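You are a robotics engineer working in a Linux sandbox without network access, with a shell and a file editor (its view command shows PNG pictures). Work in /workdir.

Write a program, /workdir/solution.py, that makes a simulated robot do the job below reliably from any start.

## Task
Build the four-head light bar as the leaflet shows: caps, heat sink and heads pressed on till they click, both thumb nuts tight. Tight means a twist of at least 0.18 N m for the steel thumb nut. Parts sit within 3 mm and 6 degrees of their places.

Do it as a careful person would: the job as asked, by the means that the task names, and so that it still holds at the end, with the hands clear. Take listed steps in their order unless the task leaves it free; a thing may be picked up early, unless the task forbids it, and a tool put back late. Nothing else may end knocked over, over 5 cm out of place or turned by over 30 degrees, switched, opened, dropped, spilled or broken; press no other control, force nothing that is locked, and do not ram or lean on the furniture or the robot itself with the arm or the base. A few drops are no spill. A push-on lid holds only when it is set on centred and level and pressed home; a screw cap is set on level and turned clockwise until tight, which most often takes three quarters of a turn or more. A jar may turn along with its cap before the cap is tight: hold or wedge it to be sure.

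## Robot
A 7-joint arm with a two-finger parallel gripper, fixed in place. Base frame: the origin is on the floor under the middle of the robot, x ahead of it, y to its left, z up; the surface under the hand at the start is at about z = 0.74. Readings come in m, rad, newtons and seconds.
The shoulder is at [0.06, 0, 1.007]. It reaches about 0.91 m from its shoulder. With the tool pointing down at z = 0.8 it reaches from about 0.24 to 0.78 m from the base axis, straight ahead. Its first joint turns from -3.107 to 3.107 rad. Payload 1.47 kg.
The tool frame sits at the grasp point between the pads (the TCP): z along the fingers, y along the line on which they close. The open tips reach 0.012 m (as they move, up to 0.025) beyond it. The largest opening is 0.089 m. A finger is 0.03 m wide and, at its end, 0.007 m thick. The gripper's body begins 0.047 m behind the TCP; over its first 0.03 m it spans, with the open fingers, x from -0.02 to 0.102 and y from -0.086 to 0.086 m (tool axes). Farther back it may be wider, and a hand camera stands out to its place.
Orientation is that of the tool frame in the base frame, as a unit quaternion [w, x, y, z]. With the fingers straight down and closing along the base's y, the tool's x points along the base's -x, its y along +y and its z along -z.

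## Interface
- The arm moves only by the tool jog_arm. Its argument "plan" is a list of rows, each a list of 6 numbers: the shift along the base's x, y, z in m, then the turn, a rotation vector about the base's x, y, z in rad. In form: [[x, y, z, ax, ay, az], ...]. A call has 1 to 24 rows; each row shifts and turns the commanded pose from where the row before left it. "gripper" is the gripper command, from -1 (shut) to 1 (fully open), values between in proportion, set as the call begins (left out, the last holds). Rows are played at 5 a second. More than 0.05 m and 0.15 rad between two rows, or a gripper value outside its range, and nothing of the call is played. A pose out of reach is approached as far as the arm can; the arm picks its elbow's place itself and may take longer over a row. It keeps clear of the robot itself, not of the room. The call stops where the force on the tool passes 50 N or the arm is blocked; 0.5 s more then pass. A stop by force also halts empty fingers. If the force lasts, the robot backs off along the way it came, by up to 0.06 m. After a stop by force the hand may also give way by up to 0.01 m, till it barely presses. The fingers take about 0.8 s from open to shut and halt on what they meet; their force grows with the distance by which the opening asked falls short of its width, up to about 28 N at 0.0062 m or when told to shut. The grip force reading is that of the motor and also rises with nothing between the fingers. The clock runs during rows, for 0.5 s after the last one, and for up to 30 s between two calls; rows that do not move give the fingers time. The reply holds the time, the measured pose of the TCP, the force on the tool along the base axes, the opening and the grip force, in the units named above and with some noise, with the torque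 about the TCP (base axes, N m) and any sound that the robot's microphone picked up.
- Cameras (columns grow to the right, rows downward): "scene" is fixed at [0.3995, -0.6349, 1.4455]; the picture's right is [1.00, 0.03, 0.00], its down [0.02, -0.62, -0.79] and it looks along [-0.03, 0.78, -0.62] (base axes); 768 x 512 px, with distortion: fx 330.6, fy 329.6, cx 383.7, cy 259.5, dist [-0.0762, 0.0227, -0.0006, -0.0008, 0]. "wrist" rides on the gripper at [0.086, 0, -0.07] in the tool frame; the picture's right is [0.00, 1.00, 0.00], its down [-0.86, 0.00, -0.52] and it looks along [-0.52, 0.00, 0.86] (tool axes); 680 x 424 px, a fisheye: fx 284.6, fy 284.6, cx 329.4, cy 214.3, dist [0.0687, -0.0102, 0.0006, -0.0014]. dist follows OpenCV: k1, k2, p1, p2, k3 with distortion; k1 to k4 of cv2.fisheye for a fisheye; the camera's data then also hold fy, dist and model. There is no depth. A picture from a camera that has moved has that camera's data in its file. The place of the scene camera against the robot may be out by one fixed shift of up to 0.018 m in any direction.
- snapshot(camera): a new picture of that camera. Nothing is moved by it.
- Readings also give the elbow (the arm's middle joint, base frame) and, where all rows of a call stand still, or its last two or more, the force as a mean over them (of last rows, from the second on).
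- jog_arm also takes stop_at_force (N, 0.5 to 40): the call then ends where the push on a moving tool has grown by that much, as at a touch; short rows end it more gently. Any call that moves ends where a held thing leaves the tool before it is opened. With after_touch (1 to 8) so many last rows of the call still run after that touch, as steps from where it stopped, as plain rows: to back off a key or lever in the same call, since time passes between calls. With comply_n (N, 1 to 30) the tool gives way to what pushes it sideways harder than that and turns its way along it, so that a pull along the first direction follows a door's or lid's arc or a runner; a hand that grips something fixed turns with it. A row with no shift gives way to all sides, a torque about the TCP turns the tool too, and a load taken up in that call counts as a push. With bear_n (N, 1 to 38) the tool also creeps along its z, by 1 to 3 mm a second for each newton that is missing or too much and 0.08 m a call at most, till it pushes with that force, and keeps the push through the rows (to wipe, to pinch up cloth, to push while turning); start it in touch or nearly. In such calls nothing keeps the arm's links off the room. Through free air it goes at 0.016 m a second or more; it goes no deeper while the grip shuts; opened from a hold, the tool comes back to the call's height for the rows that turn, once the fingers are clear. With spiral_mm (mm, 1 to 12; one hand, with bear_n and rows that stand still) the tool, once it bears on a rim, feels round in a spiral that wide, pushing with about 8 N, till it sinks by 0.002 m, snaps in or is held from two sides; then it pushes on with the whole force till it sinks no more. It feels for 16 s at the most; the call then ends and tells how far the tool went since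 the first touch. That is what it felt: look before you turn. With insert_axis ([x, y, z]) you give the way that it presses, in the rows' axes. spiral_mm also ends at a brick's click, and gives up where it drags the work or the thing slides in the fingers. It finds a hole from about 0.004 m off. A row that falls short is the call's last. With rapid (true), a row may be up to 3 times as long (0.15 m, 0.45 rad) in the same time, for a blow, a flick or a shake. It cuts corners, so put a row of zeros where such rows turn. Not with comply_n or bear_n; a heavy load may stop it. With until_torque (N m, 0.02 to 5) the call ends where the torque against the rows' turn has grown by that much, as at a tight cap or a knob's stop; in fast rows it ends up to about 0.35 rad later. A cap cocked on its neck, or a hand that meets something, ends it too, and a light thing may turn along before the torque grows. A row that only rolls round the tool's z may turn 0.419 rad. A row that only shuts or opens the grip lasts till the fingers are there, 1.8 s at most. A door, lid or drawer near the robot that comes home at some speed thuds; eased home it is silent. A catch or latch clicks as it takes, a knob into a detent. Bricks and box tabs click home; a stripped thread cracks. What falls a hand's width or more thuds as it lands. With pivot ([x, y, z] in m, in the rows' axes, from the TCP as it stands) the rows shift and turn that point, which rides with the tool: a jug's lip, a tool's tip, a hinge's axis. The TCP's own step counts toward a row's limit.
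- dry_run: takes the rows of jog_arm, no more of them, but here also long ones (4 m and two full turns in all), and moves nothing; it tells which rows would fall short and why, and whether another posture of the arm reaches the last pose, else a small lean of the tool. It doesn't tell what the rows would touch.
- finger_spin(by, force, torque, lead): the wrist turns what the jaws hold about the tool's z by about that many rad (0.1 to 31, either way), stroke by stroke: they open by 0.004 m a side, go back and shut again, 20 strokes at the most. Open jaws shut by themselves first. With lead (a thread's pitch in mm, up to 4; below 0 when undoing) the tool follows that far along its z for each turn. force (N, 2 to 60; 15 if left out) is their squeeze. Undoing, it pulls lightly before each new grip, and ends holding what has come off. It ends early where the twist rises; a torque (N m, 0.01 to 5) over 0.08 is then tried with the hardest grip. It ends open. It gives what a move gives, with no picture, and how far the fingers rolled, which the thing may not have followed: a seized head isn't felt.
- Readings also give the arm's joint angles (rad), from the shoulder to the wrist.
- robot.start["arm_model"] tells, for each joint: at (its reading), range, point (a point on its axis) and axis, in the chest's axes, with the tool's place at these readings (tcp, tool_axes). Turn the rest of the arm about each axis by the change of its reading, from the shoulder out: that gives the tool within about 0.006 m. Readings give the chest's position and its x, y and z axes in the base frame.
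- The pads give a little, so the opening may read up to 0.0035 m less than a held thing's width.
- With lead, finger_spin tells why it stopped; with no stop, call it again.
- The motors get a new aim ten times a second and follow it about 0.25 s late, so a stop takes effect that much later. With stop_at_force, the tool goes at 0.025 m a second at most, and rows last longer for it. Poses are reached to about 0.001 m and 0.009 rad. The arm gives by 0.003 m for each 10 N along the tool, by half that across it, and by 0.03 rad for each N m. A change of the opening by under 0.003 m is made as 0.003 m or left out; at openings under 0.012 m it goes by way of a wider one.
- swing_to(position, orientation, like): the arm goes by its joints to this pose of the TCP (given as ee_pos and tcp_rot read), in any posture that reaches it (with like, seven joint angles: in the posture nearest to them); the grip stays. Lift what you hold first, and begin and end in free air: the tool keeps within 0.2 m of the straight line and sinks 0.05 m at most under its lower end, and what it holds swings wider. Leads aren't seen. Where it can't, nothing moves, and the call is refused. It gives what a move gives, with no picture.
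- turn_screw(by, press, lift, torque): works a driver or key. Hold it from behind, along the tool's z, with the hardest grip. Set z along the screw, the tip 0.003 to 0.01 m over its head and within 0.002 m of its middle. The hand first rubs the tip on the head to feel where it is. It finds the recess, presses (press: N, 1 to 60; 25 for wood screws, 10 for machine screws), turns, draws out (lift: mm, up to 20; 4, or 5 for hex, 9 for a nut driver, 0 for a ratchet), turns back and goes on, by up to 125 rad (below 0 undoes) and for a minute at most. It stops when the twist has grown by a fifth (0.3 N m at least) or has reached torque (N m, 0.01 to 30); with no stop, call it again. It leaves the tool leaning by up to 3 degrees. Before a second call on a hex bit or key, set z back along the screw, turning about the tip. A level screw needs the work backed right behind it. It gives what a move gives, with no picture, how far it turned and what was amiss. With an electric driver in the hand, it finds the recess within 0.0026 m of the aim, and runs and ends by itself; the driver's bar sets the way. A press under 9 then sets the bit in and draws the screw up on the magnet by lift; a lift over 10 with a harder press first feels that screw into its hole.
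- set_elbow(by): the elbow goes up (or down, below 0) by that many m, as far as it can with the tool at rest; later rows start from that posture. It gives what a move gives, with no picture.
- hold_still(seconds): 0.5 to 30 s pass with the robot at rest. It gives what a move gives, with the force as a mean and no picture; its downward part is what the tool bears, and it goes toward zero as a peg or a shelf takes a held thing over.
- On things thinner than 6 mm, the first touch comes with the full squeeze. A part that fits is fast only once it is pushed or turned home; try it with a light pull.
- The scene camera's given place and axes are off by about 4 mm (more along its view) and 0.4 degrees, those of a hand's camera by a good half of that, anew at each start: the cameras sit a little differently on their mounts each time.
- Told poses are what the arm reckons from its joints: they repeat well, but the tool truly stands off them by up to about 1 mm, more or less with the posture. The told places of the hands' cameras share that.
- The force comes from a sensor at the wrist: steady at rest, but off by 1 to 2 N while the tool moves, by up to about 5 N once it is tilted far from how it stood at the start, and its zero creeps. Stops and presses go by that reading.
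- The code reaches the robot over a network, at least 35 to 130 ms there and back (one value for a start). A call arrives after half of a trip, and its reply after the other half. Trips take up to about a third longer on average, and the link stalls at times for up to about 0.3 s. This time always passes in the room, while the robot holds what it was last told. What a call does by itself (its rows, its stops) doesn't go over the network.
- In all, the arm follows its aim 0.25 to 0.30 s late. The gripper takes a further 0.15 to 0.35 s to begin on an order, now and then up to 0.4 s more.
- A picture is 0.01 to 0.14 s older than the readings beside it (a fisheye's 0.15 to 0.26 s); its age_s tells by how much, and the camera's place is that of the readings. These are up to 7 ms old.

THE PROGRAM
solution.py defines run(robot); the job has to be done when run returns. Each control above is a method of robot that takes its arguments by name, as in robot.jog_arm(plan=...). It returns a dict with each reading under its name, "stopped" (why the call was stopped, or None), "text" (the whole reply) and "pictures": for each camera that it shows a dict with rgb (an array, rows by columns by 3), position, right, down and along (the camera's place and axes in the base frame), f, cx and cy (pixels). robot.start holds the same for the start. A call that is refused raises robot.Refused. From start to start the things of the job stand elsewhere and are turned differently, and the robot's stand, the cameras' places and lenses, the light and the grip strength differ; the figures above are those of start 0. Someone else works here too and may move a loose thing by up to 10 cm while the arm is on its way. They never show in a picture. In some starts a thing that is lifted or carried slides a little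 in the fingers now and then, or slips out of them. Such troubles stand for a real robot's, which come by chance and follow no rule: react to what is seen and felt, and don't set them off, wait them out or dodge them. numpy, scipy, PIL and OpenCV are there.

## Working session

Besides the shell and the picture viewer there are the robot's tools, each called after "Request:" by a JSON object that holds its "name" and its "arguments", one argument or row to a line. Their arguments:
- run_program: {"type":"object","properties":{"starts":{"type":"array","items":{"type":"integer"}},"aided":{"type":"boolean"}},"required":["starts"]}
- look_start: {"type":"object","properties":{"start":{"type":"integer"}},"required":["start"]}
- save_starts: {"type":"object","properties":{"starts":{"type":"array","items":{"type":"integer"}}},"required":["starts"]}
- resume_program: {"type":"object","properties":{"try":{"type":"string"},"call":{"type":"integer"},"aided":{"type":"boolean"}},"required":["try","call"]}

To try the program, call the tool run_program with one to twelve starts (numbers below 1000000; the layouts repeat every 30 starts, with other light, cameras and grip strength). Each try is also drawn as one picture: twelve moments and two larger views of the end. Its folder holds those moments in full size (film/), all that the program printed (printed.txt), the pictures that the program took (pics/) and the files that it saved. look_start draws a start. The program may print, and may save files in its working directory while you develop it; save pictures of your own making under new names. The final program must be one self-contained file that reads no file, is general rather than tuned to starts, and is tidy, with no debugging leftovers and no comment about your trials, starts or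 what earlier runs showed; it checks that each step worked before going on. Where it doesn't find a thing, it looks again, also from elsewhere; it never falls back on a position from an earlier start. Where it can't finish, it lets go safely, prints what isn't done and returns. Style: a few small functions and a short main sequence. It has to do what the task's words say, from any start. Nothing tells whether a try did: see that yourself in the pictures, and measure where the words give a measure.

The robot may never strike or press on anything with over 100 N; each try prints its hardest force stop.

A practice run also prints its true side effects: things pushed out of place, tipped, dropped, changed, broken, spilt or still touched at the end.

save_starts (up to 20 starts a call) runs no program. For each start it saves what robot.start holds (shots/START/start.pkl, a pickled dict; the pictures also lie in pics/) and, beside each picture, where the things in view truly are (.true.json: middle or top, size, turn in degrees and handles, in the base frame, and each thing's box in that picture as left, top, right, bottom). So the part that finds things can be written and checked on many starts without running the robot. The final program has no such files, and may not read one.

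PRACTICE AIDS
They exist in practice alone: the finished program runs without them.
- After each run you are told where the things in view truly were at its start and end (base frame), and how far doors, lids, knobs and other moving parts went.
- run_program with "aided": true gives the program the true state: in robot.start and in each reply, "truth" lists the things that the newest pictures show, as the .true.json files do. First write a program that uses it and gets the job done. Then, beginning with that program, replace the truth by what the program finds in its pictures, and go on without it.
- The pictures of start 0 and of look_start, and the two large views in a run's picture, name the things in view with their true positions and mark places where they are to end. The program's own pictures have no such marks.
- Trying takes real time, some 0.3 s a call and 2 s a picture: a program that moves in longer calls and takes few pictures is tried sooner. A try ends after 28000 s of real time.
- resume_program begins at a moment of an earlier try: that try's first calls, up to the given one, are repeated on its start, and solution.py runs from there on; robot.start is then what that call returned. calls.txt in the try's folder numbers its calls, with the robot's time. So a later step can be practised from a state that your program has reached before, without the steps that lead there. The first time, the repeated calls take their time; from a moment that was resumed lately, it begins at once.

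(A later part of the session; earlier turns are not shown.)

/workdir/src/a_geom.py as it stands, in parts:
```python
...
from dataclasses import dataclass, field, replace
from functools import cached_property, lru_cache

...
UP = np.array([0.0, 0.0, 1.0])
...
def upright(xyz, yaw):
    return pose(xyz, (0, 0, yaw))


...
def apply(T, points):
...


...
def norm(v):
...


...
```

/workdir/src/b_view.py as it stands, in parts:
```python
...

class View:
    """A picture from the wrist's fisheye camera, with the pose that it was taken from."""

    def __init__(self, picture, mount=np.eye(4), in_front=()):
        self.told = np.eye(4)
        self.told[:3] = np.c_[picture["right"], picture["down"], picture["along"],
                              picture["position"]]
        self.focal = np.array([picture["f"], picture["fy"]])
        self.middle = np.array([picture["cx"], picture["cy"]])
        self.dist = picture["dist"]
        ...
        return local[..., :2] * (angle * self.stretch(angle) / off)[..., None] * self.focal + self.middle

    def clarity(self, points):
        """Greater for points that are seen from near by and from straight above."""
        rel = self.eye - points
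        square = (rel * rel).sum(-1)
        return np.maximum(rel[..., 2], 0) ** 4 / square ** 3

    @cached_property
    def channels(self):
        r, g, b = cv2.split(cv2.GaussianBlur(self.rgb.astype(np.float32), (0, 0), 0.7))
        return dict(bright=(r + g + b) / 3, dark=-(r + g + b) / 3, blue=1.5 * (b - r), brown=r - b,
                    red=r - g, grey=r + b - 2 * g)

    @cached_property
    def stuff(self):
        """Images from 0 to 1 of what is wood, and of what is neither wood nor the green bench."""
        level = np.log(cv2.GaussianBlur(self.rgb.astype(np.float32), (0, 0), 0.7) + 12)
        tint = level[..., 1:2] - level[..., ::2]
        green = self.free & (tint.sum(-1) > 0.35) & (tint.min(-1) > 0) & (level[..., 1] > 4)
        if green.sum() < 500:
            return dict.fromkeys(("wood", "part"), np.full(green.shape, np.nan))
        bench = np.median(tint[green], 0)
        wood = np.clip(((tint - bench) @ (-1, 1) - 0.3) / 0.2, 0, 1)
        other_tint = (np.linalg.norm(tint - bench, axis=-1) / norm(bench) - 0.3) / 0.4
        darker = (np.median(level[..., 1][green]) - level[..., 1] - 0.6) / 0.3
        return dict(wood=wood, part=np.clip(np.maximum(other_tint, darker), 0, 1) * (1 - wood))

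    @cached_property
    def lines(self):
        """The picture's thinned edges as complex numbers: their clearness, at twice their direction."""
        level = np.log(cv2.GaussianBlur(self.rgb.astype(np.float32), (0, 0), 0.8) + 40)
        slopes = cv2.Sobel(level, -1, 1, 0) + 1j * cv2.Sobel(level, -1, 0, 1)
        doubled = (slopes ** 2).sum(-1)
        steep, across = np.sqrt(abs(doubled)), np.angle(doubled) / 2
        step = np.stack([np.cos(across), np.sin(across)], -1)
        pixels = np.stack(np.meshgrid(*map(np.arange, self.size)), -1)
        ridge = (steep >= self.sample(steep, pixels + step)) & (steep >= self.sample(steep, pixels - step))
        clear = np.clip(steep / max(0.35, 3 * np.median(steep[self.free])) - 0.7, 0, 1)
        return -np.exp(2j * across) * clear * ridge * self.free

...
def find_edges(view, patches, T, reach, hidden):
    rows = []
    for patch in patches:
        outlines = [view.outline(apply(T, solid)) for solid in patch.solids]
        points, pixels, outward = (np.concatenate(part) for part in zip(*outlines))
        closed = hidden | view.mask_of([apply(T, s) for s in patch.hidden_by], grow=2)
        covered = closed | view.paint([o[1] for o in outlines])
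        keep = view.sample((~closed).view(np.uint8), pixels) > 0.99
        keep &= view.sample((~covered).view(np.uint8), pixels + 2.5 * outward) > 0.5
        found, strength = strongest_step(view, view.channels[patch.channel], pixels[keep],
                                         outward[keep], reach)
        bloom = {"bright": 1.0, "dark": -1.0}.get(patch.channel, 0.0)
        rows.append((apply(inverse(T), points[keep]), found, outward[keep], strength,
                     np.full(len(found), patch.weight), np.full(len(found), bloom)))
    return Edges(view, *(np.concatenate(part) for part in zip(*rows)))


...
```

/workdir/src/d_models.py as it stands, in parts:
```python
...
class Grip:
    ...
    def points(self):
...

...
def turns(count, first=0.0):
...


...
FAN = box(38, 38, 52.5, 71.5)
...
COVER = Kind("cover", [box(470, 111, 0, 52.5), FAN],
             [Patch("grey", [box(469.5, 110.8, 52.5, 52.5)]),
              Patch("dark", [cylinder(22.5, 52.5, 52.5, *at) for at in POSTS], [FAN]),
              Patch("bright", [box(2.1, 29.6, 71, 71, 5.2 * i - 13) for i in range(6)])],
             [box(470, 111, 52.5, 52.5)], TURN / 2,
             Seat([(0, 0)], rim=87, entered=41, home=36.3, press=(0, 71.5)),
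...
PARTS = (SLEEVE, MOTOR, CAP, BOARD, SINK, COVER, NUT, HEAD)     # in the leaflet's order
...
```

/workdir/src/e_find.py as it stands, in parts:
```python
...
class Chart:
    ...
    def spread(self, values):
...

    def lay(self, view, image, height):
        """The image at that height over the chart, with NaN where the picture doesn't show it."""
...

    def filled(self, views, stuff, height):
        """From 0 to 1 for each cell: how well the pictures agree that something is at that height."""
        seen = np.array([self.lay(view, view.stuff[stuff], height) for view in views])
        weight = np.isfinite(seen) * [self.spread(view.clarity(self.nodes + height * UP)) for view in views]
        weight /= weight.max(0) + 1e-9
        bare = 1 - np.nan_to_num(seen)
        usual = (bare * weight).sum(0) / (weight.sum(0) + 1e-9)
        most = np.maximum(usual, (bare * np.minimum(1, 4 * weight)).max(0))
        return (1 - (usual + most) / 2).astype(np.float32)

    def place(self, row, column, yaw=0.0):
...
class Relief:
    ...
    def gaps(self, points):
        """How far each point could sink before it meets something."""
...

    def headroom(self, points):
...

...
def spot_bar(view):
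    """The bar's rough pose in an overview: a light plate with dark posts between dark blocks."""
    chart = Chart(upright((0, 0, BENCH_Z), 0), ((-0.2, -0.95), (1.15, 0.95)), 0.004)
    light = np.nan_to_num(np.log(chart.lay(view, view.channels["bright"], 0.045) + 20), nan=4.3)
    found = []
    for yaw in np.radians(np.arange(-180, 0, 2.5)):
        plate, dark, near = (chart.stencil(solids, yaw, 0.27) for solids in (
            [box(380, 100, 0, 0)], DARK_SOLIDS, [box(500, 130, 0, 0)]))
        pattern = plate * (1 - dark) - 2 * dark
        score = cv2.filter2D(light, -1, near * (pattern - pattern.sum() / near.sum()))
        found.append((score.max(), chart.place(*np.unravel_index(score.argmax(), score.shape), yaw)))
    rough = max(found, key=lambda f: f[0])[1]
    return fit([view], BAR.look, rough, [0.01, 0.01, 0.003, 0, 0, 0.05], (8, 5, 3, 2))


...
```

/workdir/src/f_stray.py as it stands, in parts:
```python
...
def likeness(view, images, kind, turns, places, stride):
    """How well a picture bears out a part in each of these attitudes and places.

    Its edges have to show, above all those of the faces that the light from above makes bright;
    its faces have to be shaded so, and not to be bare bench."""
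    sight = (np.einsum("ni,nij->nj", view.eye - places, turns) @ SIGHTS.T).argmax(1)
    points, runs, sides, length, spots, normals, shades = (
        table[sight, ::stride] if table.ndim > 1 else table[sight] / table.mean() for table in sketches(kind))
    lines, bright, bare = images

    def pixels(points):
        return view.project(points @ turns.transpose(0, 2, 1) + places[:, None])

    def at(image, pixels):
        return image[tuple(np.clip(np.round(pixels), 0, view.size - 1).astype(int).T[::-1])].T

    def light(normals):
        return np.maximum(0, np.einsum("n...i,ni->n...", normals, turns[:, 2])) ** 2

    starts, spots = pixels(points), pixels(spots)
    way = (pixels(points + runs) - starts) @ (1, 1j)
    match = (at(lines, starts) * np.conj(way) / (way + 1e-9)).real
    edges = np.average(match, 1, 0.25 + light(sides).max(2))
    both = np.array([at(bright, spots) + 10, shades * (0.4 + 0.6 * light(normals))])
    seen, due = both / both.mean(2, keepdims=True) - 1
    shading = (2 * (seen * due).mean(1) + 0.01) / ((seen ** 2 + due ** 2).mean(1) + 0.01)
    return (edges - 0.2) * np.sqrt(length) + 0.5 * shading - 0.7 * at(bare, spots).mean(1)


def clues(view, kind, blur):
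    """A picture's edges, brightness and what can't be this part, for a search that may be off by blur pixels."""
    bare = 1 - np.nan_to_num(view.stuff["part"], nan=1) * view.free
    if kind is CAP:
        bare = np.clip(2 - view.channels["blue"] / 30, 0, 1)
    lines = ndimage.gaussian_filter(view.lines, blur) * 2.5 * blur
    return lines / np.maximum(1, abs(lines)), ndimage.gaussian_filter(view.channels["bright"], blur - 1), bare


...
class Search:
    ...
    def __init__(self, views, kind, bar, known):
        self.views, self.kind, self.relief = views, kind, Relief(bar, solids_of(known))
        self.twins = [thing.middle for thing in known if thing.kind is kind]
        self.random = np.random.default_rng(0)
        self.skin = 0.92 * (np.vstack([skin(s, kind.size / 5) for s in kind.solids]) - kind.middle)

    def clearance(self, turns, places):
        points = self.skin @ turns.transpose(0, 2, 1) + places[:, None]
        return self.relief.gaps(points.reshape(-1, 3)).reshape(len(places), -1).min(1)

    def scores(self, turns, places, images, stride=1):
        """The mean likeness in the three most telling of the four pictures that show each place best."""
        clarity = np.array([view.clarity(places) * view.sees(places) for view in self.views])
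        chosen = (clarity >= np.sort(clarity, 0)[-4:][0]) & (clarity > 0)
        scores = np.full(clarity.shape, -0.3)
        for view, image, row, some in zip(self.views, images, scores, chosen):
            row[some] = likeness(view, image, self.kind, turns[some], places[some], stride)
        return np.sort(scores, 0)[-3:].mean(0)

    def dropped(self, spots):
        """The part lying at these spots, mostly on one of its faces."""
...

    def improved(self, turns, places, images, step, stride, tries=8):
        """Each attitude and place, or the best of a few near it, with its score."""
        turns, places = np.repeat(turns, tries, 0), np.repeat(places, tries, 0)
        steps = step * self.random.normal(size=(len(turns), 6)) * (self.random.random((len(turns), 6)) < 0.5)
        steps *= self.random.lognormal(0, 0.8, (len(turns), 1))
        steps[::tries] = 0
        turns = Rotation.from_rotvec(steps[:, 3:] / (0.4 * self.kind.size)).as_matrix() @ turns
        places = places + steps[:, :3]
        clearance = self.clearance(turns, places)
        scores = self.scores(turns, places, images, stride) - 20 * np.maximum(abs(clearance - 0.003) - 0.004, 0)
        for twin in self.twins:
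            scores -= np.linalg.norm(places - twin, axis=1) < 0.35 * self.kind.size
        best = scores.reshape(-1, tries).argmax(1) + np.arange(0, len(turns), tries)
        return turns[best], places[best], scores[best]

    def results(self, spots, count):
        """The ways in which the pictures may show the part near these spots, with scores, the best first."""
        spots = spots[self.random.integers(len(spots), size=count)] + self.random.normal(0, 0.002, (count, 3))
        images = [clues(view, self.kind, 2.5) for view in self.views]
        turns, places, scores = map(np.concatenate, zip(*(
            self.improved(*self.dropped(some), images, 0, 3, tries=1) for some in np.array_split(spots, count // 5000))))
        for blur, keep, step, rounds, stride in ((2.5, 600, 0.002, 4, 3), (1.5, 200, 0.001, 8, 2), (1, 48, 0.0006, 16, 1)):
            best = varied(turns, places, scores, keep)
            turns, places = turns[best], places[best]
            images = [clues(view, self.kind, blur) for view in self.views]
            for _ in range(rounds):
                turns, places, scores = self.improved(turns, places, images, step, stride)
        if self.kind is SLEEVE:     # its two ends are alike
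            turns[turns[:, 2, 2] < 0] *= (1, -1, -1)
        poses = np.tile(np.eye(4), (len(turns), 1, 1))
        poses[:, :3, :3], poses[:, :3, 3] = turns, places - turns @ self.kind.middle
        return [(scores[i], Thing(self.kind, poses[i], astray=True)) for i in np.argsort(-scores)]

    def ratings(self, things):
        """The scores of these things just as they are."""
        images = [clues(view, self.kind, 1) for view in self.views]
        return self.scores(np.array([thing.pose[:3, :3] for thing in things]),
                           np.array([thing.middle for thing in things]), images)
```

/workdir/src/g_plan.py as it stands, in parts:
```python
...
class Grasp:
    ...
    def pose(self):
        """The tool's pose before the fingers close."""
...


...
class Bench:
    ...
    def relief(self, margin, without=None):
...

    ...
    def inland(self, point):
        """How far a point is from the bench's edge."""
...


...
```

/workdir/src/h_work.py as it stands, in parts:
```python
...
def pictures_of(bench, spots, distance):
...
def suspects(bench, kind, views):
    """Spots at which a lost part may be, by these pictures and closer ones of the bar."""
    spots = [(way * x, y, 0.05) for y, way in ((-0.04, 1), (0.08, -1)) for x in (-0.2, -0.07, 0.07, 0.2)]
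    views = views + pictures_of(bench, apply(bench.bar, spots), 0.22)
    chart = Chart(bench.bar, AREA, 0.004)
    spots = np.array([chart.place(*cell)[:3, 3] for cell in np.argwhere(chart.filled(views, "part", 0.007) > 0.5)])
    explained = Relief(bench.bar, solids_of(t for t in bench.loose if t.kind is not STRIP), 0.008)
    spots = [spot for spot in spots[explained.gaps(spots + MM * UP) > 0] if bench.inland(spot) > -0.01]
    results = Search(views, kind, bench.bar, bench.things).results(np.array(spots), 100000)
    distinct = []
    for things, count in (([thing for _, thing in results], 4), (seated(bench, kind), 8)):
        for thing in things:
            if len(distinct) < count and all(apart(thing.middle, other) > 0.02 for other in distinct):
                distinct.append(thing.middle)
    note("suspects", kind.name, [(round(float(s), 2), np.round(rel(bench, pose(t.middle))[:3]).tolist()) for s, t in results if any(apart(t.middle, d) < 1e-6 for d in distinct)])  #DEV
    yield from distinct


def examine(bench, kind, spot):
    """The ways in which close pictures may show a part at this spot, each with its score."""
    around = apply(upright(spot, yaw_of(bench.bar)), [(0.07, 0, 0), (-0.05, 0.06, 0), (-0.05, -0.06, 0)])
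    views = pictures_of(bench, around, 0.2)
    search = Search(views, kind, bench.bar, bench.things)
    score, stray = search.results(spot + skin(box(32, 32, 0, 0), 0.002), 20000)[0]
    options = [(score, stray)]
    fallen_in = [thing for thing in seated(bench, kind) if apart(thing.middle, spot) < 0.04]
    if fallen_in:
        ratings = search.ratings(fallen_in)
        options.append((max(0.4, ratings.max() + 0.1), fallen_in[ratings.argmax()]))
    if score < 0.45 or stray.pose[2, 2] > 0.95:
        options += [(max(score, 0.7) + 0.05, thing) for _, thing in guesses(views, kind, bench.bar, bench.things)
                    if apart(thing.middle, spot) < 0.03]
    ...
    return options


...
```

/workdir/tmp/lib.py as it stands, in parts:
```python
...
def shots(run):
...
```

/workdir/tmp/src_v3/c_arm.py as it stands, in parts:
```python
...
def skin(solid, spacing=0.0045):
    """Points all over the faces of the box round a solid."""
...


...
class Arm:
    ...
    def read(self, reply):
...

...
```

```bash
cd /workdir && cat tmp/dev.py tmp/exp_rec.py tmp/rec.sh tmp/lib.py tmp/drops.py tmp/s14.py
```

```text
# ================================================================ dev logging
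import pickle, time, os, traceback
np.set_printoptions(suppress=True, linewidth=200)
DEV = dict(call=0, t=0.0, t0=time.time(), shots=[], bench=None, arm=None)
def kname(k): return k.name
KINDS = {kname(k): k for k in (*PARTS, BAR, STRIP, LEAFLET)}
def truth_of(bench, kind, spot):
    key = {'heat sink': 'sink', 'thumb nut': 'nut'}.get(kind.name, kind.name)
    c = [x for x in (DEV['shots'][-1]['truth'] if DEV['shots'] else None) or [] if x['name'].endswith(key) and not any(t.kind is kind and not t.astray and apart(t.middle, x['centre']) < 0.008 for t in bench.things)]
    return min(c, key=lambda x: apart(x['centre'], spot), default=None)
def truth_near(bench, kind, spot):
    x = truth_of(bench, kind, spot)
    return f"TRUE {np.round(apply(inverse(bench.bar), x['centre']) / MM).tolist()} {x['tilt']}" if x else ''
def _fmt(a):
    if isinstance(a, np.ndarray): return str(a.round(2).tolist())
    if isinstance(a, (float, np.floating)): return f"{a:.3g}"
    return str(a)
def note(*a):
    with open('log.txt', 'a') as f: f.write(f"#{DEV['call']} {DEV['t']:.0f}s/{time.time()-DEV['t0']:.0f} " + ' '.join(map(_fmt, a)) + '\n')
def rel(bench, T, place=(0, 0)):
    R = inverse(bench.bar) @ T
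    return np.r_[R[:3, 3] / MM - (*place, 0), yaw_of(R), lean_of(R)]
def stock(bench):
    DEV['bench'] = bench
    return '; '.join(f"{kname(t.kind)}{'*' * t.astray} {np.round(apply(inverse(bench.bar), t.middle)[:2] / MM).astype(int).tolist()} {getattr(t, 'q', '')}" for t in bench.loose)
def freeze(bench):
    return dict(fitted=[(kname(t.kind), t.pose) for t in bench.fitted], loose=[(kname(t.kind), t.pose) for t in bench.loose], outline=bench.outline, astray=[t.astray for t in bench.loose],
                mount=bench.arm.mount, surveys=bench.surveys, held=bench.held and (kname(bench.held.thing.kind), bench.held.tool))
def checkpoint(bench):
    DEV['bench'] = bench
    pickle.dump(freeze(bench), open(f"state_{DEV['call']}.pkl", 'wb'))
    note('=== checkpoint', len(bench.fitted) - 1)
def thaw(robot, path):
    st = pickle.load(open(path, 'rb')); arm = Arm(robot); arm.mount = st['mount']; arm.jog([STILL])
    return Bench(arm, [Thing(KINDS[n], T) for n, T in st['fitted']], [Thing(KINDS[n], T, a) for (n, T), a in zip(st['loose'], st.get('astray', [False] * 99))], outline=st['outline'], surveys=st['surveys'])
_KNOWN = {'stopped', 'text', 'time_s', 'ee_pos', 'tcp_rot', 'force', 'moment', 'finger_gap', 'grasp_force', 'joint angles', 'elbow', 'chest position', 'chest axes', 'pictures', 'truth', 'mean force', "joints allow a turn about the tool's z of"}
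class Spy:
    def __init__(s, robot):
        s._r = robot; s.start = robot.start; s.Refused = robot.Refused
        pickle.dump({k: v for k, v in robot.start.items()}, open('start.pkl', 'wb'))
    def __getattr__(s, name):
        def call(**kw):
            try: r = getattr(s._r, name)(**kw)
            except s.Refused as e:
                DEV['call'] += 1; note('REFUSED', name, e); raise
            DEV['call'] += 1; DEV['t'] = r.get('time_s', DEV['t'])
            extra = {k: v for k, v in r.items() if k not in _KNOWN and not k.startswith('stopped in')}
            stop = (r.get('stopped') or '').split(';')[0].replace('the force on the tool changed by as much as was asked', 'touch')
            opts = {k: (round(v, 2) if isinstance(v, float) else v) for k, v in kw.items() if k not in ('plan', 'position', 'orientation', 'like', 'camera')}
            with open('calls.log', 'a') as f:
                f.write(f"#{DEV['call']} {DEV['t']} {name} {len(kw.get('plan', ''))} {np.sum(kw.get('plan', [[0]]), 0).round(4).tolist()} {opts} -> {r.get('ee_pos')} F{r.get('force')} M{r.get('moment')} g{r.get('finger_gap')} J{r.get('joint angles')} {stop} {extra}\n")
            if 'heard' in extra or name == 'finger_spin' or (stop and 'touch' not in stop): note('  >', name, stop, extra)
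            if name == 'snapshot':
                arm, bench = DEV['arm'], DEV['bench']
                DEV['shots'].append(dict(call=DEV['call'], tool=arm.tool, gap=arm.gap, mount=arm.mount, state=bench and freeze(bench), truth=r.get('truth'),
                                         pic={k: v for k, v in r['pictures']['wrist'].items() if k != 'rgb'}))
                pickle.dump(DEV['shots'], open('shots.pkl', 'wb'))
            return r
        return call
_arm_init = Arm.__init__
def _init(self, robot):
    DEV['arm'] = self; _arm_init(self, robot)
Arm.__init__ = _init
_run = run
def run(robot):
    global prepare
    if globals().get('RESUME'):
        DEV['call'] = int(RESUME.split('_')[-1][:-4]); prepare = lambda r: thaw(r, RESUME)
    try: _run(Spy(robot))
    except Exception:
        note(traceback.format_exc()); raise
    note('END')

# ================================================================ recovery practice
MODE = [None]
def tip_on_bench(bench, rng, lean):
    arm = bench.arm
    spots = [p for p in free_spots(bench, bench.held.thing) if apart(p, arm.shoulder) > 0.52 and bench.inland(p) > 0.09 and abs(apply(inverse(bench.bar), p)[0]) > 0.36]
    spot = spots[0]
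    bearing = arm.polar(pose(spot))[0] + rng.uniform(-0.3, 0.3)
    lift_clear(bench); arm.rise(0.05)
    high = max(arm.tcp[2], BENCH_Z + 0.2)
    arm.swing_to(pointing_down((*spot[:2], high), bearing, 0.3))
    arm.line_to(pointing_down((*spot[:2], high), bearing, lean))
    arm.line_to(pointing_down((*spot[:2], BENCH_Z + 0.03 + 0.045 * lean), bearing, lean), stop_at_force=8)
    arm.set_gap(MAX_GAP); arm.jog([STILL] * 3)
    arm.line_to(pointing_down((*spot[:2], high + 0.03), bearing, lean))
    arm.line_to(pointing_down((*spot[:2], high), bearing, 0.3))
    arm.line_to(arm.from_polar(bearing / 2, 0.5, high))
_insert = insert
def insert(bench, place):
    mode, MODE[0] = MODE[0], None
    if not mode: return _insert(bench, place)
    arm, kind, rng = bench.arm, bench.held.thing.kind, DEV['rng']
    note('DROP', kind.name, mode)
    wide = min(MAX_GAP, (bench.held.grip.width + 10) * MM)
    if mode == 'tip':
        tip_on_bench(bench, rng, 1.4)
    elif mode == 'seat':
        goal = seat_pose(bench.bar, bench.held, place, kind.seat.rim + 20) @ bench.held.tool
        carry(bench, goal); approach(arm, shifted(goal, -rng.uniform(0.005, 0.018) * UP))
        arm.set_gap(wide); arm.rise(0.04)
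    else:
        at = np.array(place, float) + (rng.uniform(-30, 30), rng.uniform(-28, 28) if place[1] == 0 else -np.sign(place[1]) * rng.uniform(-12, 20))
        carry(bench, seat_pose(bench.bar, bench.held, at, kind.seat.rim + 20) @ bench.held.tool)
        a = rng.uniform(0, TURN)
        arm.jog([[0.008 * math.cos(a), 0.008 * math.sin(a), 0, 0, 0, 0]] * 3, gap=wide); arm.rise(0.04)
    arm.set_gap(0)
    check_grip(bench)
def _run(robot):
    n = int(os.getcwd().split('start')[-1].split('/')[0]) if 'start' in os.getcwd() else int(abs(robot.start['ee_pos'][0]) * 1e4)
    rng = DEV['rng'] = np.random.default_rng(n); note('seed', n, os.getcwd())
    bench = prepare(robot); checkpoint(bench)
    pick = lambda *m: m[rng.integers(len(m))]
    jobs = [[(SLEEVE, 'bar'), (SLEEVE, 'tip'), (SLEEVE, pick('seat', 'bar')), (MOTOR, pick('bar', 'tip'))],
            [(MOTOR, None), (MOTOR, None), (CAP, 'bar'), (CAP, pick('seat', 'tip')), (BOARD, pick('bar', 'seat')), (SINK, pick('bar', 'seat', 'tip'))],
            [(COVER, pick('bar', 'seat')), (NUT, pick('bar', 'seat', 'tip')), (HEAD, 'bar'), (HEAD, pick('seat', 'tip'))]][n % 3]
    for kind, mode in jobs:
        MODE[0] = mode
        try: persist(bench, kind)
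        except Trouble as t: note('GAVE UP', t); break
        checkpoint(bench)
    withdraw(bench)
for s in "${@:2}"; do echo "=== $s"; grep -E "DROP|examine|suspects|TROUBLE|take .*\*|parked|GAVE|gap |way |proud|Trace|Error|heard.*thud|limit" runs/$1_start$s/log.txt | sed -E 's/ [0-9]+s\/[0-9]+//; s/\.0([],])/\1/g; s/, /,/g; s/True/*/g; s/False/-/g' | cut -c1-190; done
import glob, pickle, json, sys, os
for _f in sorted(glob.glob('/workdir/src/[a-y]_*.py')): exec(compile(open(_f).read(),_f,'exec'))
def ld(f,cam='wrist'): return pickle.load(open(f,'rb'))['pictures'][cam]
NOM=np.eye(4); _a=np.array([-0.5172,0,0.8558]); NOM[:3]=np.c_[[0,1,0],np.cross(_a,[0,1,0]),_a,[0.086,0,-0.07]]
def draw(view,edges,T,zoom=3,crop=None,gamma=0.7):
    im=(255*(view.rgb[:,:,::-1]/255.)**gamma).astype(np.uint8)
    im=cv2.resize(im,None,fx=zoom,fy=zoom,interpolation=cv2.INTER_CUBIC)
    px=view.project(apply(T,edges.points)); m=edges.misses(T)
    for p,s,e in zip(px,edges.strength,m):
        cv2.circle(im,tuple(np.round(((p+0.5)*zoom-0.5)*8).astype(int)),8,(0,255,0) if s>0.3 and abs(e)<1 else (0,0,255),-1,shift=3)
    if crop is not None:
        c=((px.mean(0) if len(px) else np.array([340,212]))*zoom).astype(int); im=cv2.getRectSubPix(im,(crop,crop),(float(c[0]),float(c[1])))
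    return im
def grid(ims,n):
    ims=list(ims)
    while len(ims)%n: ims.append(np.zeros_like(ims[0]))
    return np.vstack([np.hstack(ims[i:i+n]) for i in range(0,len(ims),n)])
def load_views(path,mount=np.eye(4)):
    rec=pickle.load(open(path,'rb'))
    return rec,[View(r['pic'],mount,[apply(r['tool'],s) for s in fingers(FINGER_AS_SEEN,r["gap"])+PALM_AS_SEEN]) for r in rec]
def ortho(view,T,z,half=(55,55),ppm=5,gamma=0.7,step=10):
    """T-frame plane at height z(mm); x right, y up"""
    xs=np.arange(-half[0],half[0],1/ppm); ys=np.arange(half[1],-half[1],-1/ppm)
    X,Y=np.meshgrid(xs,ys); P=apply(T,np.stack([X,Y,0*X+z],-1)*MM)
    m=view.project(P).astype(np.float32)
    im=cv2.remap(view.rgb[:,:,::-1].copy(),m,None,cv2.INTER_CUBIC)
    im=(255*(im/255.)**gamma).astype(np.uint8)
    if step:
      for x in range(-500,501,step):
        for y in range(-500,501,step):
            if abs(x)<half[0] and abs(y)<half[1]:
                cv2.drawMarker(im,(int(round((x+half[0])*ppm)),int(round((half[1]-y)*ppm))),(255,0,255) if x and y else (0,255,255),0,5,1)
    return im
def zoom(view,P,half=60,k=5,gamma=0.7,solids=(),color=(0,255,255)):
    c=np.round(view.project(np.array(P))).astype(int)
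    im=cv2.getRectSubPix(view.rgb[:,:,::-1].copy(),(2*half+1,2*half+1),(float(c[0]),float(c[1])))
    im=cv2.resize((255*(im/255.)**gamma).astype(np.uint8),None,fx=k,fy=k,interpolation=cv2.INTER_CUBIC)
    for s in solids:
        px=view.outline(s)[1]; q=(px-c+half+0.5)*k-0.5
        cv2.polylines(im,[np.round(q*8).astype(np.int32)],True,color,1,cv2.LINE_AA,shift=3)
    return im
def load_rec(path):
    rec=pickle.load(open(path,'rb'))
    return rec,[View(r['pic'],r['mount'],[apply(r['tool'],s) for s in fingers(FINGER_AS_SEEN,r["gap"])+PALM_AS_SEEN]) for r in rec]
from PIL import Image
def kname(k): return k.name
KINDS={kname(k):k for k in (*PARTS,BAR,STRIP,LEAFLET)}
def note(*a): pass
_shots={}
def shots(run):
    if run not in _shots: _shots[run]=pickle.load(open(f'/workdir/runs/{run}/shots.pkl','rb'))
    return _shots[run]
def shot(run,call,off=0):
    s=min(shots(run),key=lambda s:abs(s['call']-call))
    fs=sorted(glob.glob(f"/workdir/runs/{run}/pics/*_wrist.png"),key=lambda f:int(os.path.basename(f).split('_')[0])); f=fs[len(fs)-len(shots(run))+[x['call'] for x in shots(run)].index(s['call'])]
    pic=dict(s['pic'],rgb=np.array(Image.open(f).convert('RGB')))
    v=View(pic,s['mount'],[apply(s['tool'],x) for x in fingers(FINGER_AS_SEEN,s['gap'])+PALM_AS_SEEN]); v.s=s; v.tool=s['tool']
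    st=s['state']
    if st:
        v.fitted=[Thing(KINDS[n],T) for n,T in st['fitted']]; v.loose=[Thing(KINDS[n],T,a) for (n,T),a in zip(st['loose'],st.get('astray',[False]*99)) if n in KINDS]; v.bar=v.fitted[0].pose
        v.held=st['held'] and Thing(KINDS[st['held'][0]],s['tool']@inverse(st['held'][1]))
    return v
def label(im,t): cv2.putText(im,t,(4,16),0,0.5,(0,255,255),1,cv2.LINE_AA); return im
def held_shots(run): return [s['call'] for s in shots(run) if s['state'] and s['state']['held']]
import re
def drops():
    out=[]
    for d in sorted(glob.glob('/workdir/runs/018_*')):
        run=os.path.basename(d); seen=set()
        for l in open(d+'/log.txt'):
            m=re.search(r'DROP (.*?) \| (\d+) (\d+) \| (\[.*?\]) (\S+) (\S+)',l)
            if m and m[4] not in seen and eval(m[4])[2]>0:
                seen.add(m[4]); out.append(dict(run=run,kind=m[1],first=int(m[2]),last=int(m[3]),at=np.array(eval(m[4])),tilt=float(m[5]),yaw=float(m[6])))
    return out
def between(run,a,b): return [shot(run,s['call']) for s in shots(run) if a<s['call']<=b]
def span(run,tag):
    m=re.search(tag+r' (\d+) (\d+)',open(f'/workdir/runs/{run}/log.txt').read()); return between(run,int(m[1]),int(m[2]))
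exec(open('/workdir/tmp/lib.py').read()); exec(open('/workdir/tmp/drops.py').read())
import time, types
from multiprocessing import Pool
def truth_near(*a): return ''
def rel(bench, T, place=(0, 0)):
    R = inverse(bench.bar) @ T
    return np.r_[R[:3, 3] / MM - (*place, 0), yaw_of(R), lean_of(R)]
def one(d):
    global pictures_of
    vs=between(d['run'],d['first'],d['last']); v=vs[0]; k=KINDS[d['kind']]
    start=pickle.load(open(f"/workdir/runs/{d['run']}/start.pkl",'rb'))
    arm=Arm(types.SimpleNamespace(start=start))
    bench=Bench(arm,v.fitted,v.loose,outline=v.s['state']['outline'])
    P=apply(v.bar,d['at']*MM)
    pictures_of=lambda *a: vs
    t=time.time()
    opts=examine(bench,k,P+(0.005,-0.004,0)); sc,th=max(opts,key=lambda o:o[0]); t1=time.time()
    tilt=math.degrees(math.acos(min(1,th.pose[2,2]))); err=norm(th.middle-P)/MM
    line=f"{d['run'][-3:]} {d['kind']:9} {str(d['at'].astype(int).tolist()):17} t{d['tilt']:4.0f}/{tilt:4.0f} e{err:4.1f} {' '.join(f'{s:.2f}' for s,_ in opts):15} {'*' if th.astray else ' '} {t1-t:2.0f}s"
    if th.astray:
        bench.loose.append(th)
        g=parking_grasp(bench,[th])
        if g is None: line+=' NO GRASP'
        elif g.thing is not th: line+=' NEIGHBOUR'
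        else:
            c,L,h=resting(g); goal=parking(bench,g); end=goal@inverse(g.tool)
            low=apply(end,np.vstack(k.solids))[:,2].min()-bench.bar[2,3]
            line+=f" w{g.grip.width:.0f} p{g.grip.play} lean{g.lean:5.2f} side{math.degrees(math.asin(g.pose[2,1])):4.0f} roll{arm.polar(g.pose)[5]:4.1f} c{g.cost:4.1f} -> L{L:5.2f} tilt{math.degrees(math.acos(min(1,end[2,2]))):4.0f} drop{low/MM:4.1f} roll{arm.polar(goal)[5]:4.1f}"
        line+=f" {time.time()-t1:.0f}s"
    return line
D=sorted([d for d in drops() if len(sys.argv)<2 or d['kind'] in sys.argv[1].split(',')],key=lambda d:d['kind'])
with Pool(2) as p:
    for l in p.imap(one,D): print(l,flush=True)
```

```bash
cd /workdir && cp -r src tmp/src_v4 && free -m && python - <<'EOF'
import re
def sub(path, old, new):
    s=open(path).read(); assert s.count(old)==1,(path,old,s.count(old)); open(path,'w').write(s.replace(old,new))
b='src/b_view.py'
sub(b,'''class View:
''','''CHANNELS = dict(bright=(1 / 3,) * 3, dark=(-1 / 3,) * 3, blue=(-1.5, 0, 1.5), brown=(1, 0, -1),
                red=(1, -1, 0), grey=(1, -2, 1))


class View:
''')
sub(b,'''    @cached_property
    def channels(self):
        r, g, b = cv2.split(cv2.GaussianBlur(self.rgb.astype(np.float32), (0, 0), 0.7))
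        return dict(bright=(r + g + b) / 3, dark=-(r + g + b) / 3, blue=1.5 * (b - r), brown=r - b,
                    red=r - g, grey=r + b - 2 * g)
''','''    @lru_cache(maxsize=8)
    def channel(self, name):
        return cv2.GaussianBlur(self.rgb @ np.float32(CHANNELS[name]), (0, 0), 0.7)
''')
sub(b,'''np.full(green.shape, np.nan))''','''np.full(green.shape, np.nan, np.float16))''')
sub(b,'''        return dict(wood=wood, part=np.clip(np.maximum(other_tint, darker), 0, 1) * (1 - wood))

    @cached_property
    def lines(self):''','''        part = np.clip(np.maximum(other_tint, darker), 0, 1) * (1 - wood)
        return dict(wood=np.float16(wood), part=np.float16(part))

    def lines(self):''')
sub(b,'''        pixels = np.stack(np.meshgrid(*map(np.arange, self.size)), -1)
''','''        pixels = np.stack(np.meshgrid(*map(np.arange, self.size)), -1, dtype=np.float32)
''')
sub(b,'view.channels[patch.channel]','view.channel(patch.channel)')
e='src/e_find.py'
sub(e,'view.channels["bright"]','view.channel("bright")')
sub(e,'''        seen = np.array([self.lay(view, view.stuff[stuff], height) for view in views])
        weight = np.isfinite(seen) * [self.spread(view.clarity(self.nodes + height * UP)) for view in views]
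        weight /= weight.max(0) + 1e-9
        bare = 1 - np.nan_to_num(seen)
        usual = (bare * weight).sum(0) / (weight.sum(0) + 1e-9)
        most = np.maximum(usual, (bare * np.minimum(1, 4 * weight)).max(0))
        return (1 - (usual + most) / 2).astype(np.float32)
''','''        bare = [1 - self.lay(view, view.stuff[stuff], height).astype(np.float16) for view in views]

        def weights():
            for view, seen in zip(views, bare):
                yield np.isfinite(seen) * self.spread(view.clarity(self.nodes + height * UP))

        best, total, usual, most = reduce(np.maximum, weights()) + 1e-9, 1e-9, 0, 0
        for seen, weight in zip(map(np.nan_to_num, bare), weights()):
            total, usual = total + weight, usual + seen * weight
            most = np.maximum(most, seen * np.minimum(1, 4 * weight / best))
        return 1 - (usual / total + np.maximum(usual / total, most)) / 2
''')
sub('src/a_geom.py','cached_property, lru_cache','cached_property, lru_cache, reduce')
f='src/f_stray.py'
sub(f,'''    lines, bright, bare = images
''','''    real, imaginary, bright, bare = images
''')
sub(f,'''        return image[tuple(np.clip(np.round(pixels), 0, view.size - 1).astype(int).T[::-1])].T
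''','''        return np.float32(image[tuple(np.clip(np.round(pixels), 0, view.size - 1).astype(int).T[::-1])].T)
''')
sub(f,'''    match = (at(lines, starts) * np.conj(way) / (way + 1e-9)).real
''','''    match = ((at(real, starts) + 1j * at(imaginary, starts)) * np.conj(way) / (way + 1e-9)).real
''')
sub(f,'view.channels["blue"]','view.channel("blue")')
sub(f,'''    lines = ndimage.gaussian_filter(view.lines, blur) * 2.5 * blur
    return lines / np.maximum(1, abs(lines)), ndimage.gaussian_filter(view.channels["bright"], blur - 1), bare
''','''    lines = ndimage.gaussian_filter(view.lines(), blur) * 2.5 * blur
    lines /= np.maximum(1, abs(lines))
    return np.float16([lines.real, lines.imag, ndimage.gaussian_filter(view.channel("bright"), blur - 1), bare])
''')
sub(f,'''        self.twins = [thing.middle for thing in known if thing.kind is kind]
''','''        self.lookalikes = [(thing.middle, 0.35 * kind.size) for thing in known if thing.kind is kind]
        self.lookalikes += [(apply(thing.pose, FAN.mean(0)), 0.035) for thing in known if thing.kind is COVER]
''')
sub(f,'''        for twin in self.twins:
            scores -= np.linalg.norm(places - twin, axis=1) < 0.35 * self.kind.size
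''','''        for middle, radius in self.lookalikes:
            scores -= np.linalg.norm(places - middle, axis=1) < radius
''')
sub(f,'''        points = self.skin @ turns.transpose(0, 2, 1) + places[:, None]
        return self.relief.gaps(points.reshape(-1, 3)).reshape(len(places), -1).min(1)
''','''        return reduce(np.minimum, (self.relief.gaps(turns @ point + places) for point in self.skin))
''')
h='src/h_work.py'
sub(h,'''    views = views + pictures_of(bench, apply(bench.bar, spots), 0.22)
''','''    views = views[-10:] + pictures_of(bench, apply(bench.bar, spots), 0.22)
''')
sub(h,'if bench.inland(spot) > -0.01]','if bench.inland(spot) > 0.008]')
sub(h,'''    around = apply(upright(spot''','''    spot = spot + (0.01 - bench.relief(0).headroom([spot])) * UP
    around = apply(upright(spot''')
sub(h,'max(0.4, ratings.max() + 0.1)','max(0.3, ratings.max() + 0.1)')
EOF
python - <<'EOF'
exec(open('/workdir/tmp/lib.py').read())
for k in PARTS:
    print(k.name, len(np.vstack([skin(s, k.size / 5) for s in k.solids])))
import numpy; print(numpy.__version__)
EOF
```

```text
               total        used        free      shared  buff/cache   available
Mem:            3984         325        3486          13         399        3658
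Swap:              0           0           0
sleeve 68
motor 82
cap 56
board 118
heat sink 82
cover 44
thumb nut 66
head 88
2.3.5
```

```bash
cd /workdir && grep -nE "DROP|examine|suspects|TROUBLE|stock|short" runs/019_start137/log.txt | cut -c1-150 | head -50; python - <<'EOF'
exec(open('/workdir/tmp/lib.py').read())
print([s['call'] for s in shots('019_start137')])
EOF
```

```text
2:#39 50s/170 stock cover [-2, 170] (0.85, 0.7); peg strip [-105, -105] (0.88, 0.67); leaflet [72, 379] (0.51, 0.85); motor [-505, 91] (0.89, 0.99); t
8:#50 84s/196 DROP cover bar
11:#51 86s/199 TROUBLE the cover slipped out
12:#82 117s/268 stock cover [-6, 175] (0.87, 0.83); thumb nut [-274, -86] (0.86, 1.0); motor [-505, 91] (0.85, 1.0); motor [-350, -127] (0.81, 0.94); 
25:#115 185s/343 DROP thumb nut bar
28:#119 193s/355 TROUBLE the thumb nut slipped out
29:#150 226s/620 short motor [-350, -127] (0.85, 1.0); thumb nut [-274, -86] (0.85, 0.96); motor [-505, 91] (0.82, 0.98); sleeve [-303, -28] (0.82, 0.
30:#189 350s/1161 examine thumb nut [221.0, 14.0, 174.0] [(0.1, [225.0, 19.0, 103.0], 77, True), (0.4, [208.0, 0.0, 106.0], 0, True)] TRUE [279.0, 15.
31:#213 428s/1286 suspects thumb nut [(0.54, [-4.0, 7.0, 123.0]), (0.41, [279.0, 16.0, 13.0]), (0.38, [3.0, 28.0, 104.0]), (0.3, [-145.0, -210.0, 16.0
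32:#222 474s/1336 examine thumb nut [-4.0, 7.0, 123.0] [(0.6, [7.0, 8.0, 122.0], 70, True)] TRUE [279.0, 15.0, 11.0] 90
33:#222 474s/1336 stock motor [-505, 91] (0.87, 1.0); thumb nut [-274, -86] (0.86, 0.96); motor [-350, -127] (0.83, 0.97); sleeve [-398, 26] (0.74, 0.
36:#230 507s/1372 TROUBLE the fingers didn't get hold of the thumb nut
37:#261 570s/1471 short thumb nut [-274, -86] (0.86, 0.99); motor [-505, 91] (0.85, 0.99); motor [-350, -127] (0.81, 0.94); sleeve [-398, 26] (0.73, 0
38:#300 680s/1627 examine thumb nut [7.0, 8.0, 122.0] [(0.54, [4.0, 8.0, 121.0], 83, True)] TRUE [279.0, 15.0, 11.0] 90
39:#324 748s/1749 suspects thumb nut [(0.47, [17.0, -3.0, 119.0]), (0.4, [-4.0, 6.0, 123.0]), (0.39, [278.0, 16.0, 12.0]), (0.37, [39.0, 4.0, 115.0])]
40:#333 794s/1798 examine thumb nut [17.0, -3.0, 119.0] [(0.54, [6.0, 6.0, 121.0], 90, True)] TRUE [279.0, 15.0, 11.0] 90
41:#342 822s/1832 examine thumb nut [-4.0, 6.0, 123.0] [(0.57, [5.0, 8.0, 123.0], 105, True)] TRUE [279.0, 15.0, 11.0] 90
42:#351 850s/1866 examine thumb nut [278.0, 16.0, 12.0] [(0.35, [278.0, 16.0, 12.0], 92, True)] TRUE [279.0, 15.0, 11.0] 90
43:#360 878s/1901 examine thumb nut [39.0, 4.0, 115.0] [(0.46, [21.0, 10.0, 120.0], 87, True)] TRUE [279.0, 15.0, 11.0] 90
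44:#369 905s/1935 examine thumb nut [-208.0, 0.0, 103.0] [(0.16, [-231.0, -8.0, 103.0], 98, True), (0.4, [-208.0, 0.0, 106.0], 0, True)] TRUE [279.0, 
45:#378 936s/1972 examine thumb nut [208.0, 0.0, 103.0] [(0.08, [218.0, 16.0, 102.0], 44, True), (0.4, [208.0, 0.0, 106.0], 0, True)] TRUE [279.0, 15.
46:#378 936s/1972 stock thumb nut [-274, -86] (0.86, 0.99); motor [-505, 91] (0.85, 0.99); motor [-350, -127] (0.83, 0.97); sleeve [-398, 26] (0.74, 0
49:#386 983s/2017 TROUBLE the fingers didn't get hold of the thumb nut
50:#417 1044s/2129 short motor [-505, 91] (0.88, 0.99); thumb nut [-274, -86] (0.87, 0.97); motor [-350, -127] (0.8, 0.96); sleeve [-398, 26] (0.74, 0
51:#456 1144s/2261 examine thumb nut [5.0, 8.0, 123.0] [(0.57, [4.0, 8.0, 123.0], 78, True)] TRUE [279.0, 15.0, 11.0] 90
52:#480 1196s/2346 suspects thumb nut [(0.56, [5.0, -1.0, 121.0]), (0.35, [-20.0, 9.0, 125.0]), (0.32, [-77.0, -208.0, 18.0]), (0.28, [51.0, -219.0, 1
53:#489 1236s/2390 examine thumb nut [5.0, -1.0, 121.0] [(0.56, [4.0, 7.0, 122.0], 86, True)] TRUE [279.0, 15.0, 11.0] 90
54:#498 1261s/2429 examine thumb nut [-20.0, 9.0, 125.0] [(0.54, [-15.0, 6.0, 121.0], 83, True)] TRUE [279.0, 15.0, 11.0] 90
55:#507 1285s/2471 examine thumb nut [-77.0, -208.0, 18.0] [(0.25, [-86.0, -216.0, 14.0], 109, True)] TRUE [279.0, 15.0, 11.0] 90
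56:#516 1311s/2510 examine thumb nut [51.0, -219.0, 15.0] [(0.23, [36.0, -224.0, 15.0], 115, True)] TRUE [279.0, 15.0, 11.0] 90
57:#525 1337s/2557 examine thumb nut [-208.0, 0.0, 103.0] [(0.12, [-231.0, -10.0, 101.0], 98, True), (0.4, [-208.0, 0.0, 106.0], 0, True)] TRUE [279.0
58:#534 1367s/2603 examine thumb nut [208.0, 0.0, 103.0] [(0.12, [223.0, 14.0, 104.0], 70, True), (0.4, [208.0, 0.0, 106.0], 0, True)] TRUE [279.0, 15
59:#534 1367s/2603 stock motor [-505, 91] (0.87, 1.0); thumb nut [-274, -86] (0.87, 0.99); motor [-350, -127] (0.81, 0.97); sleeve [-398, 26] (0.73, 0
62:#543 1403s/2646 TROUBLE the fingers didn't get hold of the thumb nut
63:#574 1521s/3112 short motor [-505, 91] (0.82, 0.99); motor [-350, -127] (0.85, 0.96); thumb nut [-274, -86] (0.84, 0.94); sleeve [-303, -28] (0.82,
64:#613 1654s/3332 examine thumb nut [-208.0, 0.0, 106.0] [(0.16, [-231.0, -12.0, 100.0], 97, True), (0.4, [-208.0, 0.0, 106.0], 0, True)] TRUE [279.0
65:#637 1736s/3496 suspects thumb nut [(0.49, [5.0, 6.0, 120.0]), (0.37, [279.0, 20.0, 11.0]), (0.33, [6.0, 26.0, 121.0]), (0.28, [-145.0, -209.0, 14.
66:#646 1782s/3568 examine thumb nut [5.0, 6.0, 120.0] [(0.56, [4.0, 8.0, 122.0], 80, True)] TRUE [279.0, 15.0, 11.0] 90
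67:#655 1821s/3623 examine thumb nut [279.0, 20.0, 11.0] [(0.34, [278.0, 16.0, 13.0], 93, True)] TRUE [279.0, 15.0, 11.0] 90
68:#664 1853s/3675 examine thumb nut [6.0, 26.0, 121.0] [(0.57, [4.0, 9.0, 122.0], 82, True)] TRUE [279.0, 15.0, 11.0] 90
69:#673 1887s/3717 examine thumb nut [-145.0, -209.0, 14.0] [(0.17, [-144.0, -224.0, 20.0], 47, True)] TRUE [279.0, 15.0, 11.0] 90
70:#682 1916s/3755 examine thumb nut [-208.0, 0.0, 103.0] [(0.16, [-231.0, -9.0, 100.0], 96, True), (0.4, [-208.0, 0.0, 106.0], 0, True)] TRUE [279.0,
71:#691 1947s/3791 examine thumb nut [208.0, 0.0, 103.0] [(0.11, [224.0, 13.0, 103.0], 70, True), (0.4, [208.0, 0.0, 105.0], 0, True)] TRUE [279.0, 15
72:#691 1947s/3791 stock motor [-505, 91] (0.87, 0.99); motor [-350, -127] (0.84, 0.98); thumb nut [-274, -86] (0.86, 0.94); sleeve [-398, 26] (0.74, 
75:#699 1988s/3826 TROUBLE the fingers didn't get hold of the thumb nut
[3, 6, 9, 12, 15, 18, 21, 24, 27, 30, 33, 36, 39, 42, 49, 55, 58, 61, 64, 67, 70, 73, 76, 79, 82, 85, 92, 96, 108, 114, 123, 126, 129, 132, 135, 138, 141, 144, 147, 150, 153, 156, 159, 162, 165, 168, 171, 174, 177, 180, 183, 186, 189, 192, 195, 198, 201, 204, 207, 210, 213, 216, 219, 222, 228, 234, 237, 240, 243, 246, 249, 252, 255, 258, 261, 264, 267, 270, 273, 276, 279, 282, 285, 288, 291, 294, 297, 300, 303, 306, 309, 312, 315, 318, 321, 324, 327, 330, 333, 336, 339, 342, 345, 348, 351, 354, 357, 360, 363, 366, 369, 372, 375, 378, 384, 390, 393, 396, 399, 402, 405, 408, 411, 414, 417, 420, 423, 426, 429, 432, 435, 438, 441, 444, 447, 450, 453, 456, 459, 462, 465, 468, 471, 474, 477, 480, 483, 486, 489, 492, 495, 498, 501, 504, 507, 510, 513, 516, 519, 522, 525, 528, 531, 534, 541, 547, 550, 553, 556, 559, 562, 565, 568, 571, 574, 577, 580, 583, 586, 589, 592, 595, 598, 601, 604, 607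, 610, 613, 616, 619, 622, 625, 628, 631, 634, 637, 640, 643, 646, 649, 652, 655, 658, 661, 664, 667, 670, 673, 676, 679, 682, 685, 688, 691, 697]
```

```bash
cd /workdir && python - <<'EOF'
def sub(path, old, new, n=1):
    s=open(path).read(); assert s.count(old)==n,(path,old,s.count(old)); open(path,'w').write(s.replace(old,new))
f='src/f_stray.py'
sub(f,'''[(apply(thing.pose, FAN.mean(0)), 0.035) for thing in known if thing.kind is COVER]''','''[(apply(thing.pose, 0.08 * UP), 0.042) for thing in known if thing.kind is COVER]''')
sub(f,'''        self.random = np.random.default_rng(0)
''','''        self.random, self.images = np.random.default_rng(0), {}
''')
sub(f,'''    def clearance(self''','''    def focus(self, blur):
        self.images.update((view, clues(view, self.kind, blur)) for view in self.views)

    def clearance(self''')
sub(f,'def scores(self, turns, places, images, stride=1)','def scores(self, turns, places, stride=1)')
sub(f,'''        for view, image, row, some in zip(self.views, images, scores, chosen):
            row[some] = likeness(view, image, self.kind, turns[some], places[some], stride)''','''        for view, row, some in zip(self.views, scores, chosen):
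            row[some] = likeness(view, self.images[view], self.kind, turns[some], places[some], stride)''')
sub(f,'def improved(self, turns, places, images, step, stride, tries=8)','def improved(self, turns, places, step, stride, tries=8)')
sub(f,'self.scores(turns, places, images, stride)','self.scores(turns, places, stride)')
sub(f,'''        images = [clues(view, self.kind, 2.5) for view in self.views]
        turns, places, scores = map(np.concatenate, zip(*(
            self.improved(*self.dropped(some), images, 0, 3, tries=1) for some in np.array_split(spots, count // 5000))))
''','''        self.focus(2.5)
        turns, places, scores = map(np.concatenate, zip(*(
            self.improved(*self.dropped(some), 0, 3, tries=1) for some in np.array_split(spots, count // 2500))))
''')
sub(f,'''            images = [clues(view, self.kind, blur) for view in self.views]
''','''            self.focus(blur)
''')
sub(f,'self.improved(turns, places, images, step, stride)','self.improved(turns, places, step, stride)')
sub(f,'''        images = [clues(view, self.kind, 1) for view in self.views]
        return self.scores(np.array([thing.pose[:3, :3] for thing in things]),
                           np.array([thing.middle for thing in things]), images)
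''','''        self.focus(1)
        return self.scores(np.array([thing.pose[:3, :3] for thing in things]),
                           np.array([thing.middle for thing in things]))
''')
EOF
export OMP_NUM_THREADS=1 OPENBLAS_NUM_THREADS=1; timeout 550 python tmp/s17.py
```

```text
0s peak106 anon48 file47 ('start',)
11s peak153 anon101 file52 ('short', [])
32s peak221 anon147 file54 ('examine', 'thumb nut', array([221.,  14.,  99.]), [(0.11, [225.0, -6.0, 103.0], 77, True), (0.3, [208.0, 0.0, 106.0], 0, True)], '')
67s peak276 anon156 file54 ('suspects', 'thumb nut', [(0.42, [279.0, 17.0, 12.0]), (0.26, [153.0, 2.0, 111.0]), (0.23, [-54.0, -0.0, 115.0]), (0.22, [-156.0, 0.0, 108.0])])
80s peak276 anon175 file54 ('examine', 'thumb nut', array([279.,  17.,  10.]), [(0.32, [278.0, 16.0, 14.0], 92, True)], '')
88s peak276 anon181 file54 ('examine', 'thumb nut', array([153.,   2., 115.]), [(0.08, [166.0, 11.0, 117.0], 92, True)], '')
92s peak276 anon183 file54 ('examine', 'thumb nut', array([-54.,  -0., 115.]), [(-0.2, [-41.0, -26.0, 100.0], 21, True)], '')
95s peak276 anon184 file54 ('examine', 'thumb nut', array([-156.,    0.,  115.]), [(-0.3, [-163.0, 6.0, 112.0], 19, True)], '')
99s peak276 anon180 file54 ('examine', 'thumb nut', array([-208.,    0.,  112.]), [(-0.3, [-215.0, 6.0, 107.0], 19, True), (0.3, [-208.0, 0.0, 103.0], 0, True)], '')
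106s peak276 anon181 file54 ('examine', 'thumb nut', array([208.,   0., 112.]), [(0.07, [228.0, -7.0, 101.0], 91, True), (0.3, [208.0, 0.0, 103.0], 0, True)], '')
106s peak276 anon181 file54 ('stock', [('thumb nut', True)])
117s peak276 anon173 file55 ('grasp', True)
```

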